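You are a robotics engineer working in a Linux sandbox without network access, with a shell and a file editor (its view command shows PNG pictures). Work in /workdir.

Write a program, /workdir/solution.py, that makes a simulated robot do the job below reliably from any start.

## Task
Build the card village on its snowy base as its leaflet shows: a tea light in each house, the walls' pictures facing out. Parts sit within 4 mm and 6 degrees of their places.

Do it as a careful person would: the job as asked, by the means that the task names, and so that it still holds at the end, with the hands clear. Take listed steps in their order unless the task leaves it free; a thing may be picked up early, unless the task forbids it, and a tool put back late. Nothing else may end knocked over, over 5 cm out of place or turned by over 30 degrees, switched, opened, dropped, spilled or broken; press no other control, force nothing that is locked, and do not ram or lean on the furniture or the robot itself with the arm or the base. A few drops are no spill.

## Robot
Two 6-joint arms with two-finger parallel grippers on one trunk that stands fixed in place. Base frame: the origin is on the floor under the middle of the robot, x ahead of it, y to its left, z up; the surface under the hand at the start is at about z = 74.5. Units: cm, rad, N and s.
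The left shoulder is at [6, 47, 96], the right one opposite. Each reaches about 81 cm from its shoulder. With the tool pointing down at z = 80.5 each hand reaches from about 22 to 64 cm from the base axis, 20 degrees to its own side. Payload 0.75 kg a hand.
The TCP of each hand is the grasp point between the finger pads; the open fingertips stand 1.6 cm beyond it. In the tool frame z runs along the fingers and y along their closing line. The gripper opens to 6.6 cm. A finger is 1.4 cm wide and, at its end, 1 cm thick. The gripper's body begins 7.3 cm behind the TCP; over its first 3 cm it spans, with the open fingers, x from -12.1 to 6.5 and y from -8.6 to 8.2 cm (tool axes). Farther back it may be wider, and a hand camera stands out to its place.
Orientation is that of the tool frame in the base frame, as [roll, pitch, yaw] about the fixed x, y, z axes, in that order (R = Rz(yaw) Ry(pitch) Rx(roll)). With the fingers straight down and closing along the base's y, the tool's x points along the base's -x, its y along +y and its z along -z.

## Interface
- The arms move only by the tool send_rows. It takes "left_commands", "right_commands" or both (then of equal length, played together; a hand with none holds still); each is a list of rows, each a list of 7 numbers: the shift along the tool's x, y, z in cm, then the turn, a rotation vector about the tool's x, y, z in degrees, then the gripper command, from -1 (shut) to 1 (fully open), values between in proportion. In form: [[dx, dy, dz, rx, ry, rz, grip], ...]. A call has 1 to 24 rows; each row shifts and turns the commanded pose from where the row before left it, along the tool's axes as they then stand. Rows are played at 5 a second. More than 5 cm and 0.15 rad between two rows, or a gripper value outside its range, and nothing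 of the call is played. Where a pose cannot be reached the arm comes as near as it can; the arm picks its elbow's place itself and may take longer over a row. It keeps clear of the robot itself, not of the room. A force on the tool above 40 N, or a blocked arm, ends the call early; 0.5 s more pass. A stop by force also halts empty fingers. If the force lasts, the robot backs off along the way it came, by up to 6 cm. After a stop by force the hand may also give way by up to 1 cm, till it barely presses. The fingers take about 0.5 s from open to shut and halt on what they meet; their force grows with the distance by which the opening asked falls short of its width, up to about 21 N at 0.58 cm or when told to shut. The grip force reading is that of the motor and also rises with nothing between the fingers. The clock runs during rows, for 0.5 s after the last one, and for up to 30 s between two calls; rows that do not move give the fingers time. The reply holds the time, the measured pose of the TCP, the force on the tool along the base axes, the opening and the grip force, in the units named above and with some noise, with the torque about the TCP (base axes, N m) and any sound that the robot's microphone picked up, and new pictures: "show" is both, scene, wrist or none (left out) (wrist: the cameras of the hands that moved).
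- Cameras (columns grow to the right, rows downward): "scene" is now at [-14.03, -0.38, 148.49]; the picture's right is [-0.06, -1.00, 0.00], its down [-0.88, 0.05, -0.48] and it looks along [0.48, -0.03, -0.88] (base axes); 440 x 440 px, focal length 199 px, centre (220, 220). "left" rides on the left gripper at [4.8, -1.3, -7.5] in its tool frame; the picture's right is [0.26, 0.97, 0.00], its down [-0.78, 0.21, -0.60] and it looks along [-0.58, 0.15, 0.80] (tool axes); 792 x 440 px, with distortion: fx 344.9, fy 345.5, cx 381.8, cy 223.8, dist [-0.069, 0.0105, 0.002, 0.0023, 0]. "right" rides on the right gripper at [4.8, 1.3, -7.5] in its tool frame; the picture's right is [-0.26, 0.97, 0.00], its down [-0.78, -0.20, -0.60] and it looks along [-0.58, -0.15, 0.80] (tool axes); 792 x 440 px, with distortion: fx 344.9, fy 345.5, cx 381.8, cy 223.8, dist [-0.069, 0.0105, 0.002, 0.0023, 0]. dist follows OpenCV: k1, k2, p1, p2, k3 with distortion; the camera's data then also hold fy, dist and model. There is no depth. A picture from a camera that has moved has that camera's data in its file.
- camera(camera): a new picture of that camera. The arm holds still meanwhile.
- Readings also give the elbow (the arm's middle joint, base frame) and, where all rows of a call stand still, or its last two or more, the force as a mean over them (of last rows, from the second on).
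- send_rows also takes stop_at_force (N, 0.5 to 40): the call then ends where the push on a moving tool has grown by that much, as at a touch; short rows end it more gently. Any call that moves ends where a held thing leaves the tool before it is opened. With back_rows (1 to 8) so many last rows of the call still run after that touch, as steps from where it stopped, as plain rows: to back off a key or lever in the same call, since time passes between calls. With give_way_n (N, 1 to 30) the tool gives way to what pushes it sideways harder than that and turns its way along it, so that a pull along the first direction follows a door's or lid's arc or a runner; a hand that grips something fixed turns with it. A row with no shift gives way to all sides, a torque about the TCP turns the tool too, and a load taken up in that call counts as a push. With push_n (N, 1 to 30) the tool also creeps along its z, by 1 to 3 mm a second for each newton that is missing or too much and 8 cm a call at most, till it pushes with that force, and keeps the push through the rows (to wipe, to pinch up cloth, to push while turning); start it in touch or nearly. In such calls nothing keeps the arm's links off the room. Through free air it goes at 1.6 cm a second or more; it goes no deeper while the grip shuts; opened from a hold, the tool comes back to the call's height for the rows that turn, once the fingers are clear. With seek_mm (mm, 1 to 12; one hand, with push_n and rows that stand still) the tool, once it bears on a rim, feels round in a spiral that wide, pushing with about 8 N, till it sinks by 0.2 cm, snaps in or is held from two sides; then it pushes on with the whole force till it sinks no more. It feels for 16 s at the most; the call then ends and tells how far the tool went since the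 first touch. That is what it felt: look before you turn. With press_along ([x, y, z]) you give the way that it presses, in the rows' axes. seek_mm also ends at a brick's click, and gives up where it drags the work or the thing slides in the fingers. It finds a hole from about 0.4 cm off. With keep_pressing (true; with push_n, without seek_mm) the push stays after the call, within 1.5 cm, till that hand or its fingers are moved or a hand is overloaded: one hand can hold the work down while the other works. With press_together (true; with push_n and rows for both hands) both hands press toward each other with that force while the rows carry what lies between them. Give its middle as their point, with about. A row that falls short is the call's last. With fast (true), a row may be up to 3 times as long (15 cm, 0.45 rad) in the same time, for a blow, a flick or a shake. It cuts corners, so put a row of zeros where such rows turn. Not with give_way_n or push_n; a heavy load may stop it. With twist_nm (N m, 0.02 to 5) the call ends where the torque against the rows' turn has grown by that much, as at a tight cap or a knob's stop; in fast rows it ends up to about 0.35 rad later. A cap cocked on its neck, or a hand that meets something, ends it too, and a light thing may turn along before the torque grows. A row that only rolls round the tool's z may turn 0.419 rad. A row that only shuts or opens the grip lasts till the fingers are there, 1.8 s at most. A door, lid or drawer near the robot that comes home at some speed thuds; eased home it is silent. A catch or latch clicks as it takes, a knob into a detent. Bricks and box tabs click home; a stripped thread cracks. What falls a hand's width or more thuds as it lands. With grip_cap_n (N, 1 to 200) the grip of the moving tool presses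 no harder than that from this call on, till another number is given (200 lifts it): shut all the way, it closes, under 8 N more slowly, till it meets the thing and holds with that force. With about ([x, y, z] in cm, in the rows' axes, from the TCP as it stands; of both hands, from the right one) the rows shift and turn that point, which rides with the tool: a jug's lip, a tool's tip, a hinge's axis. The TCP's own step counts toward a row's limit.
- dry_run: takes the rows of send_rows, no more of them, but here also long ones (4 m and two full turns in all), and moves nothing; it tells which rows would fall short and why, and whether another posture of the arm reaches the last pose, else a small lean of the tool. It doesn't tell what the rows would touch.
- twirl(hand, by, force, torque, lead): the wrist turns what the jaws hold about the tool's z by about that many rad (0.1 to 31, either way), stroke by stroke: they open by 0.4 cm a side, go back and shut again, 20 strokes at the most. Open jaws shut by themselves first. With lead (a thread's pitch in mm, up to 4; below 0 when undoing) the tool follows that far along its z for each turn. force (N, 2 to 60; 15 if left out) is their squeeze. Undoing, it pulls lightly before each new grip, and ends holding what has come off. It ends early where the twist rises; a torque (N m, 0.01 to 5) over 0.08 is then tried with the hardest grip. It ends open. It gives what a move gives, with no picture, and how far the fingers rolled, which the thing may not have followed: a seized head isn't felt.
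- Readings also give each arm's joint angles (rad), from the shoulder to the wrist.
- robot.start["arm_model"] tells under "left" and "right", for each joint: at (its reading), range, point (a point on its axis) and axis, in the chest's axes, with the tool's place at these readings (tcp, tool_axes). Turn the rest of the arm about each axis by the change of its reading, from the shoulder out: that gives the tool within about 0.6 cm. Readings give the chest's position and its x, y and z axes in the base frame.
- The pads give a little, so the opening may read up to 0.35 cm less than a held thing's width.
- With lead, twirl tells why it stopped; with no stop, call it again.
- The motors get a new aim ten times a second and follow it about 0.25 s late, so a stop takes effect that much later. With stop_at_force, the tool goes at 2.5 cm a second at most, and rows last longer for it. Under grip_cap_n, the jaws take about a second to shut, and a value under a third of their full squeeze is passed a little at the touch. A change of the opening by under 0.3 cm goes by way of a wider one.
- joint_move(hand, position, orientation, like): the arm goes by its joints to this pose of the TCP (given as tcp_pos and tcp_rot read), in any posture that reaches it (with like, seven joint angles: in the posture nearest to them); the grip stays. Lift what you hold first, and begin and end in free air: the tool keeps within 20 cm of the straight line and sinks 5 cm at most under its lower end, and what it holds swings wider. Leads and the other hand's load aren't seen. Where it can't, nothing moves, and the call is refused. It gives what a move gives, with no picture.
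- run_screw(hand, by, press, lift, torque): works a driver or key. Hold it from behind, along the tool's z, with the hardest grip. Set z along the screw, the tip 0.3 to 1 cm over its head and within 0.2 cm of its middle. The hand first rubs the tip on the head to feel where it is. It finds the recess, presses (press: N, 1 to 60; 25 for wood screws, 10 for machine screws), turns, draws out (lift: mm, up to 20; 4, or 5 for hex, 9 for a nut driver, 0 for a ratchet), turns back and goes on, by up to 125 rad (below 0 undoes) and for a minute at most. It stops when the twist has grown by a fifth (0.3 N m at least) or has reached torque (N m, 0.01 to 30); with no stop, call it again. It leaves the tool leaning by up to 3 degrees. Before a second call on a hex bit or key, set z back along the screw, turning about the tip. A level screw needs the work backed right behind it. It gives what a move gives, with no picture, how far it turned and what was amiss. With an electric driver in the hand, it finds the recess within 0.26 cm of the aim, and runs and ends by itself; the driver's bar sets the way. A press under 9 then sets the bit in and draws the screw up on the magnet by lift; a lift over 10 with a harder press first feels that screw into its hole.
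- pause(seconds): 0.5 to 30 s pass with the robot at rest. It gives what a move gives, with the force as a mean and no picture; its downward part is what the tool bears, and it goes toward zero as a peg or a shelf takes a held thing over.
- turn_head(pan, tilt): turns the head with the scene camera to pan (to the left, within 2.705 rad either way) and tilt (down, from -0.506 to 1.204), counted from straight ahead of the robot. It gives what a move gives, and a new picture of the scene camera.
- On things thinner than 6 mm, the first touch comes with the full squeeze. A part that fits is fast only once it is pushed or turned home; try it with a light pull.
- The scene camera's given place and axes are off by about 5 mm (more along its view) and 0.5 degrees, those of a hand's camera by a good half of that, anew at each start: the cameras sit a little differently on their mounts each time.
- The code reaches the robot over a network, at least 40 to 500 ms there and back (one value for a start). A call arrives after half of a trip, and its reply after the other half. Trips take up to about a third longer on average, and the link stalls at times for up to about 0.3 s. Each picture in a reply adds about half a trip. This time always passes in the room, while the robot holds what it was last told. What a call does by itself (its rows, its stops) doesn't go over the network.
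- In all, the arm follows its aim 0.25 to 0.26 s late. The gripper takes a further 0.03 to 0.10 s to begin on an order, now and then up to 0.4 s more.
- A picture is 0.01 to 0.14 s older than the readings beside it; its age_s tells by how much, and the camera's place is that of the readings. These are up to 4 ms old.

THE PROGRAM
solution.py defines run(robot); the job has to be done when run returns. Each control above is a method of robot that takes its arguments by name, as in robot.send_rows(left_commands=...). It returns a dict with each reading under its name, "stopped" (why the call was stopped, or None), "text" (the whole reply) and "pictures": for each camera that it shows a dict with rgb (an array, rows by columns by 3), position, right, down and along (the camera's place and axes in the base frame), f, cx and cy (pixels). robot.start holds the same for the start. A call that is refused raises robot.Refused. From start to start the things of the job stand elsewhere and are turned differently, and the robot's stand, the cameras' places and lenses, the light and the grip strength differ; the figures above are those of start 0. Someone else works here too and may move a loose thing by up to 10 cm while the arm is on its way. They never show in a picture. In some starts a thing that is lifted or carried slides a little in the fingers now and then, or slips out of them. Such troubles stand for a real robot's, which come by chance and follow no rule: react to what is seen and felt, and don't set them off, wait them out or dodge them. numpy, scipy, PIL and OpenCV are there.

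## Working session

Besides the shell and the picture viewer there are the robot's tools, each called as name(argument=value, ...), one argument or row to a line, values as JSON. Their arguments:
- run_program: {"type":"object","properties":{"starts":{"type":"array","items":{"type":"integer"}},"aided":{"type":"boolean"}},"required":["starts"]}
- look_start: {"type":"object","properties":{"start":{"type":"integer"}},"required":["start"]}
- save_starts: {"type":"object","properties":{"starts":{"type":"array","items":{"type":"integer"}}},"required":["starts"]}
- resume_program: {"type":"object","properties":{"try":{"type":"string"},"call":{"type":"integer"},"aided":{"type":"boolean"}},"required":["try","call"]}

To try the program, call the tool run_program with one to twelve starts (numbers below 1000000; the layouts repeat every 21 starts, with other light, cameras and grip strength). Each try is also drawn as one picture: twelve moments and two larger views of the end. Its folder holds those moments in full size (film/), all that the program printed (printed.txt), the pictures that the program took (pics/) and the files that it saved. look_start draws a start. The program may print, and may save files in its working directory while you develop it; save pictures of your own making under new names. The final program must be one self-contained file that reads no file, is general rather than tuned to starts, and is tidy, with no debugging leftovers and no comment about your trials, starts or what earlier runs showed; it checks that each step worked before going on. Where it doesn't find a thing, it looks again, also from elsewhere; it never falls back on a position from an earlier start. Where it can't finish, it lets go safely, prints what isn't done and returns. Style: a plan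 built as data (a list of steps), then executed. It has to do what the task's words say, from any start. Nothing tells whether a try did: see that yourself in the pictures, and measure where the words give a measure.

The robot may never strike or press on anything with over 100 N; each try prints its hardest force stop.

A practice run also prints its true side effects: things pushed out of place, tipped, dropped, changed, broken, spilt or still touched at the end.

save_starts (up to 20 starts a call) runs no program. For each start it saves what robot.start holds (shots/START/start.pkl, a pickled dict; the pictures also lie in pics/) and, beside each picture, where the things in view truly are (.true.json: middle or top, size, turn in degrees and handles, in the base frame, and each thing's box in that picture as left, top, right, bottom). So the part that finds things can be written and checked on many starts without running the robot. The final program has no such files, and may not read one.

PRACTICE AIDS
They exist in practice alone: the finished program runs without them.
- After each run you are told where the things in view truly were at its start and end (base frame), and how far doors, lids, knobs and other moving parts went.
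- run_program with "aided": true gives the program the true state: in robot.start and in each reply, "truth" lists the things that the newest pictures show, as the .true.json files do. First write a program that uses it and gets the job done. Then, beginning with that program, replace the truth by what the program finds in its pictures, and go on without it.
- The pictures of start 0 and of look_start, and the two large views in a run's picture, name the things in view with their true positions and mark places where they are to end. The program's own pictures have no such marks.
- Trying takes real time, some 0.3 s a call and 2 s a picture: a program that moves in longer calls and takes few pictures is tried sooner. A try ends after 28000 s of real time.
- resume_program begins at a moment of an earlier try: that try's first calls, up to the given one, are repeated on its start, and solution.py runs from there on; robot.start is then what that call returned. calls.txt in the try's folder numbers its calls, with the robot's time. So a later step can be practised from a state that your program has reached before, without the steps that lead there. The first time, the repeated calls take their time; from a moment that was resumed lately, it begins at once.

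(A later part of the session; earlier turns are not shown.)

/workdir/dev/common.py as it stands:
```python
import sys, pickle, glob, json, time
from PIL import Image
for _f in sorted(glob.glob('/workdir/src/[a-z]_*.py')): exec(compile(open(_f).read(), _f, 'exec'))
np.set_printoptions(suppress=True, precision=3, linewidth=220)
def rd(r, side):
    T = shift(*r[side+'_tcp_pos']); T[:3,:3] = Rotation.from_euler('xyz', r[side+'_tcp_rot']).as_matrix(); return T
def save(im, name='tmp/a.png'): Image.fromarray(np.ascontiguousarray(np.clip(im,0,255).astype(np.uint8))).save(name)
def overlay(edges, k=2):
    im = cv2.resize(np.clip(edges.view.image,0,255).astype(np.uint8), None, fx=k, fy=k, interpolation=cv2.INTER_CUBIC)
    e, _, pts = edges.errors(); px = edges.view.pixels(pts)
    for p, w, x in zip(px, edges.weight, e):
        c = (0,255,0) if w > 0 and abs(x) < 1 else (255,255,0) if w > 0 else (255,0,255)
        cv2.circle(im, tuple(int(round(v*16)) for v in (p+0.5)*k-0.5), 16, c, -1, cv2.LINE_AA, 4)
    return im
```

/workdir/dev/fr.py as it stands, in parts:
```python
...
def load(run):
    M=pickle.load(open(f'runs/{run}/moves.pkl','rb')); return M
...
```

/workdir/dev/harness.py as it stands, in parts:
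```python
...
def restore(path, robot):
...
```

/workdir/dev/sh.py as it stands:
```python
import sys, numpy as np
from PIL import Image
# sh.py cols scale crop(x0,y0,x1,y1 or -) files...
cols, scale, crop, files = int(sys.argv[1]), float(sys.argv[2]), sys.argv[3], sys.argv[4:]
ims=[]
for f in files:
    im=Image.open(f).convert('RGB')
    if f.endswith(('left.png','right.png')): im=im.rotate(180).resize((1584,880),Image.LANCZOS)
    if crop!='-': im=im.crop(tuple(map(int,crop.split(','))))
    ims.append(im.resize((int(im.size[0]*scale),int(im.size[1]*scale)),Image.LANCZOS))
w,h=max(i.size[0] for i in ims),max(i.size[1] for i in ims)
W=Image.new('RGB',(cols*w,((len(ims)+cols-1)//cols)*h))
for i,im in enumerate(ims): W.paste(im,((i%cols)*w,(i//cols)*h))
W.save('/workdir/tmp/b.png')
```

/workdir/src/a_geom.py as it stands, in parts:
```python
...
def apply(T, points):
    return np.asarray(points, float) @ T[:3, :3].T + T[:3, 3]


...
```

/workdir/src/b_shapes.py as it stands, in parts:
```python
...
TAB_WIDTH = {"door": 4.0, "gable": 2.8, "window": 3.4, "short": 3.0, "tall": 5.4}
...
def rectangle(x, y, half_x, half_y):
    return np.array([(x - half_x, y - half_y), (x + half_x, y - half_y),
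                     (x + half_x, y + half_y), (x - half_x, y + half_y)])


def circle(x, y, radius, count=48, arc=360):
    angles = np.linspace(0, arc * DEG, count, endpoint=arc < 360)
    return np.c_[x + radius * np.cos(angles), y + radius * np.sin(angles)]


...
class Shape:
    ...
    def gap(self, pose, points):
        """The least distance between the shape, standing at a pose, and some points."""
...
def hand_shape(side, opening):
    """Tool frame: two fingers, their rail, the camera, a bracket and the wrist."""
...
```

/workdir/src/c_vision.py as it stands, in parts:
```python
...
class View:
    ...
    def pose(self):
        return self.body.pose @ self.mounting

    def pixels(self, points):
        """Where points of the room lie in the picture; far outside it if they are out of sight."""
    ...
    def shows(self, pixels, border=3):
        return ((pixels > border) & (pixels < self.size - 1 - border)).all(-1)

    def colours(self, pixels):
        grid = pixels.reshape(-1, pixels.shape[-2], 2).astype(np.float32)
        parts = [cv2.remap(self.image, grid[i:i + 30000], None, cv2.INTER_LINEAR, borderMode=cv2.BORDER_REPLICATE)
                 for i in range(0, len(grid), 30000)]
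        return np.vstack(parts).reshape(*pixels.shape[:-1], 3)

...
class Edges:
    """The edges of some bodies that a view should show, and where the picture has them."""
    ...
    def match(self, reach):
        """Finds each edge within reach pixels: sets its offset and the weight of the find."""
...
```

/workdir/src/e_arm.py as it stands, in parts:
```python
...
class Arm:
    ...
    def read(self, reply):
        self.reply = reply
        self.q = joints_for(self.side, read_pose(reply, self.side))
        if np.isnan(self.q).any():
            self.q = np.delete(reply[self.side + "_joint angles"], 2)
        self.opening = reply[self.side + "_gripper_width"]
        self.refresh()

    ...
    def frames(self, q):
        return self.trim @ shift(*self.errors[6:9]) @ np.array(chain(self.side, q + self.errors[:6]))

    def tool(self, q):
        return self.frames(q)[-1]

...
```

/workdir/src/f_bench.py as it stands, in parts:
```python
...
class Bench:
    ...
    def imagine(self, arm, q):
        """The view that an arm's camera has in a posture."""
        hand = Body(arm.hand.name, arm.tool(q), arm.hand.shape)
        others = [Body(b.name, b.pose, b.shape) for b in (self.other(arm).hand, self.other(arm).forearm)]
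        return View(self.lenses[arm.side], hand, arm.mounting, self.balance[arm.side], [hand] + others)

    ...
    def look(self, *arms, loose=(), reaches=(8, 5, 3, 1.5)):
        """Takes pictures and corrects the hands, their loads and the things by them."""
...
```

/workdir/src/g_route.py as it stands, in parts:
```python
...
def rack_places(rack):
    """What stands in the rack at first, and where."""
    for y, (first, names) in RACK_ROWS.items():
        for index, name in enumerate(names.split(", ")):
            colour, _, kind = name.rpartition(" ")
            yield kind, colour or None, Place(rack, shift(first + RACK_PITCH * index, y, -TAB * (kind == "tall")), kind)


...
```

View /workdir/tmp/b.png

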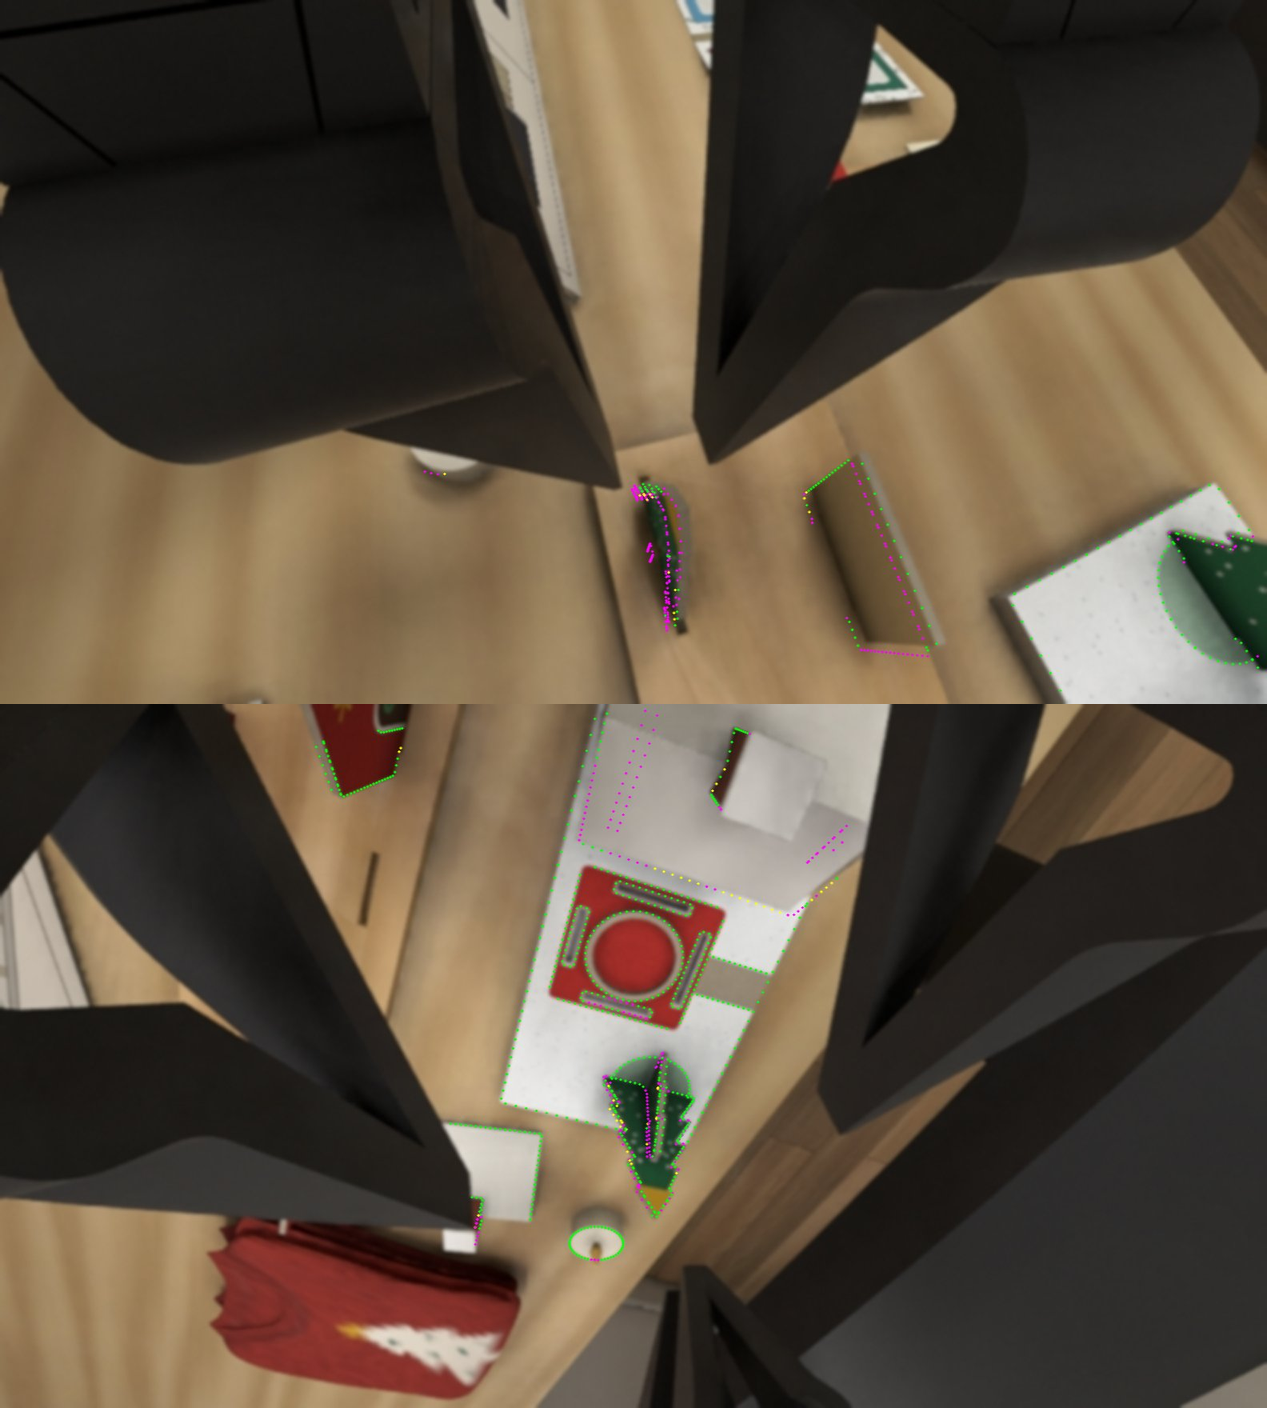

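```bash
cd /workdir; cat > dev/t3.py <<'EOF'
exec(open('dev/common.py').read()); exec(open('dev/harness.py').read())
run=sys.argv[1]
class R: n=0
for f in sorted(glob.glob(f'runs/{run}/look*.pkl')):
    b=restore(f,R())
    views=[b.imagine(a,a.q) for a in b.shot]
    out=[]
    for p in b.parts:
        if p.kind in('roof','light') and p.place and not p.place.board:
            sets=[Edges(v,[p],b.things) for v in views]; sets=[e for e in sets if len(e.rows)]
            for e in sets: e.match(6)
            out.append(f"{p.kind}{p.pose[:2,3].round(1)} {sum((e.weight>0.2).sum() for e in sets)}/{sum(len(e.rows) for e in sets)}")
    print(f[-8:-4],[a.side[0] for a in b.shot],b.rack.pose[:2,3].round(2),*out)
EOF
python dev/t3.py 019_start56 | cut -c1-200; cat runs/019_start56/printed.txt | tail -5
```

```text
0008 ['l'] [54.39  4.36] light[31.9 31.2] 0/0 roof[42.2 31.2] 3/14 light[44.9 -0.8] 10/48 roof[ 41.  -16.5] 10/104
0012 ['l'] [54.44  4.25] light[31.9 31.2] 25/34 roof[42.3 31.2] 86/104 light[44.9 -0.9] 0/0 roof[ 41.  -16.6] 0/0
0016 ['l'] [54.5   4.21] light[32.  31.2] 19/37 roof[42.4 31.2] 97/143 light[44.9 -0.9] 39/48 roof[ 41.  -16.6] 8/11
0020 ['l'] [54.43  4.25] light[32.  31.2] 18/18 roof[42.1 31.2] 0/0 light[45.  -0.9] 46/48 roof[ 41.  -16.7] 3/3
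0024 ['l'] [54.4   4.28] light[32.  31.2] 9/9 roof[42.1 31.2] 0/0 light[44.9 -0.9] 26/29 roof[ 41.1 -16.6] 0/0
0027 ['l'] [54.45  4.23] light[32.  31.2] 0/0 roof[42.1 31.2] 87/103 light[44.9 -0.9] 46/48 roof[ 41.1 -16.6] 89/104
0034 ['r'] [54.43  4.21] light[32.  31.2] 15/48 roof[42.4 31.2] 28/104 light[45.  -0.9] 4/48 roof[ 41.1 -16.6] 0/0
0037 ['r'] [54.48  4.22] light[32.  31.2] 0/0 roof[42.3 31.3] 0/0 light[45.  -0.9] 9/35 roof[ 41.1 -16.6] 19/161
0041 ['r'] [54.45  4.22] light[32.  31.2] 0/0 roof[42.3 31.3] 0/0 light[44.9 -0.9] 25/30 roof[ 41.  -16.6] 12/12
0045 ['r'] [54.4   4.28] light[32.  31.2] 48/48 roof[42.3 31.3] 25/35 light[44.9 -0.9] 46/48 roof[ 41.1 -16.6] 26/30
0049 ['r'] [54.46  4.21] light[32.  31.2] 48/48 roof[42.2 31.3] 73/96 light[45.  -0.8] 29/31 roof[ 40.9 -16.6] 0/0
0053 ['r'] [54.33  4.14] light[32.  31.2] 42/48 roof[42.4 31.3] 85/101 light[45.  -0.8] 48/48 roof[ 40.9 -16.6] 22/23
0059 ['r'] [54.42  4.16] light[32.  31.2] 0/17 roof[42.3 31.3] 12/19 light[44.9 -0.8] 0/0 roof[ 41.  -16.5] 0/0
0068 ['r', 'l'] [54.4   4.23] light[32.  31.2] 0/0 roof[42.3 31.3] 34/34 light[44.9 -0.8] 47/48 roof[ 41.  -16.5] 91/103
0074 ['r', 'l'] [54.38  4.3 ] light[32.  31.2] 0/0 roof[42.3 31.3] 27/27 light[44.9 -0.8] 32/36 roof[ 41.  -16.6] 83/92
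0078 ['r', 'l'] [54.38  4.29] light[32.  31.2] 12/12 roof[42.3 31.4] 30/30 light[44.9 -0.8] 48/48 roof[ 41.  -16.6] 92/103
0086 ['l'] [54.4   4.28] light[31.9 31.2] 0/0 roof[42.3 31.3] 0/0 light[44.9 -0.9] 39/42 roof[ 41.  -16.7] 0/0
0101 ['l', 'r'] [54.46  4.26] light[31.9 31.2] 12/17 roof[42.3 31.3] 87/121 light[44.9 -0.9] 48/48 roof[ 41.  -16.7] 12/12
0106 ['l', 'r'] [54.33  4.26] light[31.9 31.2] 0/0 roof[42.3 31.3] 52/62 light[44.9 -0.9] 48/48 roof[ 41.  -16.6] 12/12
0110 ['l', 'r'] [54.3   4.24] light[31.9 31.2] 48/61 roof[42.3 31.3] 76/102 light[44.9 -0.9] 48/48 roof[ 41.  -16.6] 13/13
0116 ['l'] [54.31  4.26] light[32.  31.2] 0/0 roof[42.3 31.3] 23/23 light[44.9 -0.9] 0/0 roof[ 41.  -16.6] 0/0
0125 ['l', 'r'] [54.36  4.33] light[32.  31.2] 48/48 roof[42.3 31.2] 101/113 light[44.9 -0.9] 0/0 roof[ 41.  -16.6] 0/0
0132 ['l', 'r'] [54.32  4.34] light[32.  31.2] 68/69 roof[42.3 31.3] 24/36 light[44.9 -0.9] 0/0 roof[ 41.  -16.6] 0/0
0135 ['l', 'r'] [54.31  4.33] light[31.9 31.2] 63/64 roof[42.2 31.3] 16/29 light[44.9 -0.9] 0/0 roof[ 41.  -16.6] 0/0
0139 ['l', 'r'] [54.31  4.32] light[32.  31.2] 92/96 roof[42.2 31.3] 48/49 light[44.9 -0.9] 0/15 roof[ 41.  -16.6] 0/0
0147 ['r'] [54.32  4.31] light[32.  31.2] 0/0 roof[42.2 31.3] 0/0 light[44.9 -0.9] 0/0 roof[ 41.  -16.6] 1/140
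0158 ['r', 'l'] [54.25  4.31] light[32.  31.2] 30/32 roof[42.2 31.3] 36/36 light[44.9 -0.9] 73/74 roof[ 41.  -16.6] 0/0
0164 ['r', 'l'] [54.27  4.32] light[31.9 31.2] 30/32 roof[42.2 31.3] 37/37 light[44.9 -0.8] 67/68 roof[ 41.  -16.6] 0/0
0168 ['r', 'l'] [54.26  4.33] light[31.9 31.2] 32/33 roof[42.2 31.3] 75/91 light[44.9 -0.8] 95/96 roof[ 41.  -16.6] 0/0
0175 ['l'] [54.27  4.31] light[32.  31.2] 19/19 roof[42.2 31.2] 0/0 light[44.9 -0.8] 0/0 roof[ 41.  -16.6] 0/0
0186 ['l', 'r'] [54.29  4.29] light[32.  31.2] 46/70 roof[42.2 31.2] 166/203 light[44.9 -0.8] 48/48 roof[ 41.  -16.6] 0/0
0193 ['l', 'r'] [54.3   4.32] light[31.9 31.2] 67/69 roof[42.2 31.2] 41/45 light[44.9 -0.8] 48/48 roof[ 41.  -16.6] 0/0
0201 ['l', 'r'] [54.3   4.33] light[31.9 31.2] 71/76 roof[42.2 31.3] 50/62 light[44.9 -0.8] 48/48 roof[ 41.  -16.6] 0/0
0208 ['l', 'r'] [54.3   4.32] light[31.9 31.2] 49/49 roof[42.2 31.3] 29/32 light[44.9 -0.8] 48/48 roof[ 41.  -16.6] 0/0
0212 ['l', 'r'] [54.29  4.32] light[31.9 31.2] 93/96 roof[42.2 31.3] 67/90 light[44.9 -0.8] 55/55 roof[ 41.  -16.6] 0/0
0218 ['l'] [54.29  4.31] light[31.9 31.2] 36/36 roof[42.2 31.3] 113/116 light[44.9 -0.8] 47/48 roof[ 41.  -16.6] 0/24
0229 ['l', 'r'] [54.33  4.41] light[32.  31.2] 48/48 light[44.9 -0.9] 0/0 roof[ 41.  -16.6] 2/96
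0234 ['l', 'r'] [54.31  4.37] light[32.  31.2] 47/48 light[44.9 -0.9] 0/0 roof[ 41.  -16.6] 2/91
0238 ['l', 'r'] [54.32  4.38] light[32.  31.3] 47/48 light[44.9 -0.9] 21/21 roof[ 41.  -16.6] 3/104
0243 ['l'] [54.31  4.36] light[32.  31.2] 0/0 light[44.9 -0.8] 0/0 roof[ 41.  -16.6] 0/0
0252 ['l', 'r'] [54.35  4.37] light[32.  31.2] 45/48 light[44.9 -0.8] 46/48 roof[ 41.  -16.6] 0/0
0257 ['l', 'r'] [54.26  4.39] light[32.1 31.3] 45/48 light[45.  -0.8] 46/48 roof[ 41.  -16.6] 0/0
0261 ['l', 'r'] [54.22  4.4 ] light[32.  31.3] 44/48 light[45.  -0.8] 46/48 roof[ 41.  -16.6] 0/38
0267 ['r'] [54.22  4.39] light[32.  31.3] 0/0 light[45.  -0.8] 31/34 roof[ 41.  -16.6] 0/0
0279 ['r', 'l'] [54.24  4.34] light[32.  31.3] 0/0 light[44.9 -0.8] 14/14 roof[ 41.  -16.6] 1/26
0283 ['r', 'l'] [54.24  4.34] light[32.  31.3] 0/0 light[44.9 -0.8] 18/18 roof[ 41.  -16.6] 0/17
0287 ['r', 'l'] [54.24  4.34] light[32.  31.3] 0/0 light[45.  -0.8] 20/20 roof[ 41.  -16.6] 4/33
0292 ['r'] [54.28  4.34] light[32.  31.3] 0/0 light[45.  -0.8] 0/0 roof[ 41.  -16.6] 6/158
0304 ['r', 'l'] [54.3   4.24] light[32.  31.3] 19/21 light[45.  -0.8] 0/0 roof[ 40.9 -16.4] 2/84
0310 ['r', 'l'] [54.3   4.24] light[32.  31.2] 0/0 light[45.  -0.8] 0/0 roof[ 41.  -16.4] 3/75
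0314 ['r', 'l'] [54.3   4.24] light[32.  31.2] 17/17 light[45.  -0.8] 0/0 roof[ 40.9 -16.4] 4/76
0321 ['l'] [54.3   4.24] light[31.9 31.2] 0/0 light[45.  -0.8] 0/0 roof[ 40.9 -16.4] 0/0
0336 ['l', 'r'] [54.3   4.42] light[31.9 31.2] 93/96 light[45.  -0.8] 45/48 roof[ 40.9 -16.4] 0/0
0342 ['l', 'r'] [54.3   4.42] light[32.  31.2] 93/96 light[44.9 -0.8] 0/0 roof[ 40.9 -16.4] 0/0
0346 ['l', 'r'] [54.3   4.42] light[32.  31.2] 93/96 light[44.9 -0.8] 44/48 roof[ 40.9 -16.4] 0/0
['red window', 'short', 'red door', 'short', 'red window', 'tall', 'red gable', 'tall', 'roof']
calls 346 real 1134 pic 151 move 894 cpu 81 MB 207
```

```bash
cd /workdir; cat > dev/t4.py <<'EOF'
exec(open('dev/common.py').read()); exec(open('dev/harness.py').read())
class R: n=0
b=restore('runs/019_start56/look0110.pkl',R())
M=pickle.load(open('runs/019_start56/moves.pkl','rb'))
roof=[p for p in b.parts if p.kind=='roof' and p.pose[1,3]<0][0]; pts=apply(roof.pose,roof.shape.dots)
for n,side,q,a,aims,q1,lead in M:
    if 105<n<150:
        arm=[x for x in b.arms if x.side==side][0]
        g=min(min(hand_shape(side,6.6).gap(arm.tool(x),pts),arm.forearm.shape.gap(arm.frames(x)[3],pts)) for x in aims)
        if g<4: print(n,side,g)
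EOF
python dev/t4.py; ls runs/019_start56/film; grep -n "" runs/019_start56/calls.txt | sed -n '108,112p;145,149p' | cut -c1-150; python dev/sh.py 1 0.8 - runs/019_start56/o0147_0.jpg runs/019_start56/o0229_1.jpg
```

```text
112 right 3.43680477142334
148 right 3.2054362297058105
149 right 3.3964648246765137
00_0s.png
01_32s.png
02_80s.png
03_113s.png
04_154s.png
05_241s.png
06_309s.png
07_430s.png
08_539s.png
09_669s.png
10_930s.png
11_994s.png
108:108 370.4 s send_rows
109:109 373.3 s send_rows
110:110 374.2 s send_rows
111:111 383.1 s send_rows
112:112 386.6 s send_rows
145:145 479.8 s send_rows
146:146 480.7 s send_rows
147:147 481.7 s send_rows
148:148 484.8 s send_rows
149:149 486.1 s send_rows
```

View /workdir/tmp/b.png

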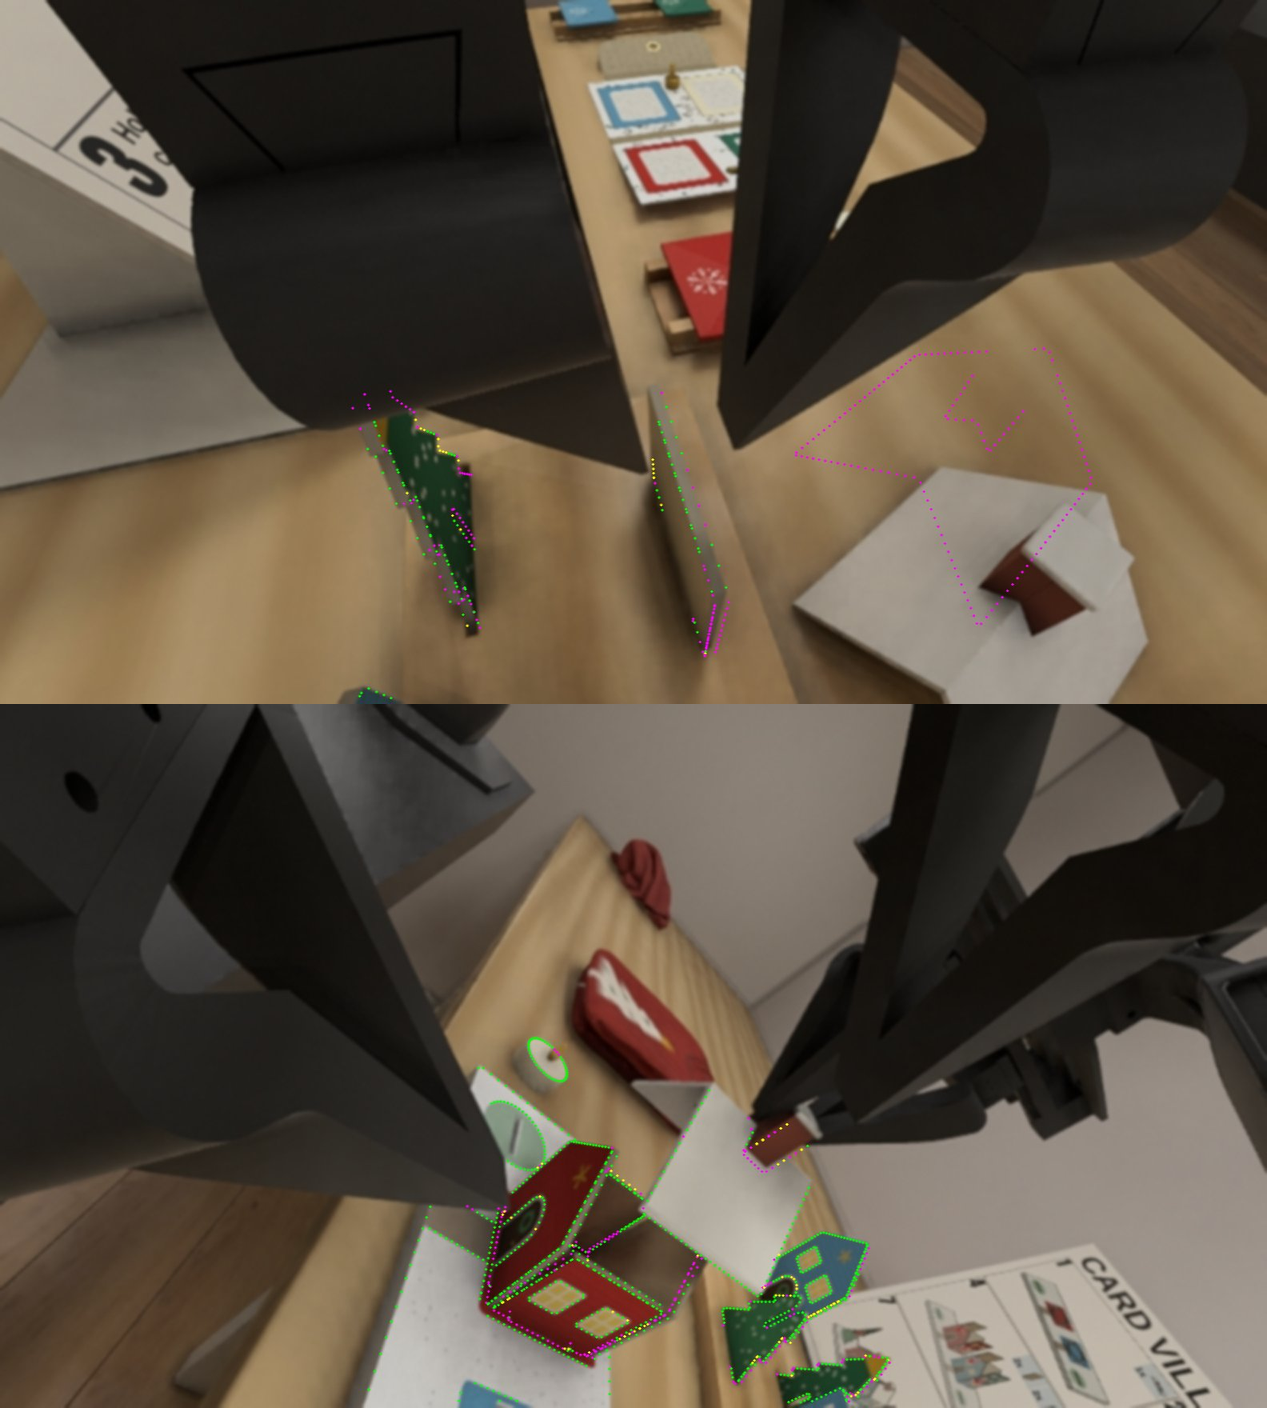

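```bash
cd /workdir; cat > dev/t5.py <<'EOF'
exec(open('dev/common.py').read()); exec(open('dev/harness.py').read())
class R: n=0
ims=[]
for run,n in (('019_start11',354),('019_start56',321),('019_start56',292),('019_start56',267),('019_start14',None)):
    f=f'runs/{run}/look{n:04d}.pkl' if n else sorted(glob.glob(f'runs/{run}/look*.pkl'))[-4]
    b=restore(f,R()); views=[b.imagine(a,a.q) for a in b.shot]; b.shoot=lambda *a: views
    sets=b.look(*b.shot)
    for v in views:
        U,V=np.meshgrid(np.arange(-28,28,0.04),np.arange(7,-7,-0.04))
        px=v.pixels(apply(b.rack.pose,np.stack([U,V,U*0],-1)))
        im=(v.colours(px)*v.shows(px)[...,None]).clip(0,255).astype(np.uint8)
        for k,c,p in rack_places(b.rack):
            for x,y in rectangle(*p.offset[:2,3],TAB_WIDTH[k]/2+0.16,0.285): cv2.circle(im,(int((x+28)*25),int((7-y)*25)),1,(0,255,255),-1)
        for x,y in rectangle(0,0,26.5,5.5): cv2.circle(im,(int((x+28)*25),int((7-y)*25)),2,(0,255,255),-1)
        if im.mean()>25: ims.append(im)
save(np.vstack(ims[:5]),'tmp/b.png')
EOF
python dev/t5.py
```

```text
(no output)
```

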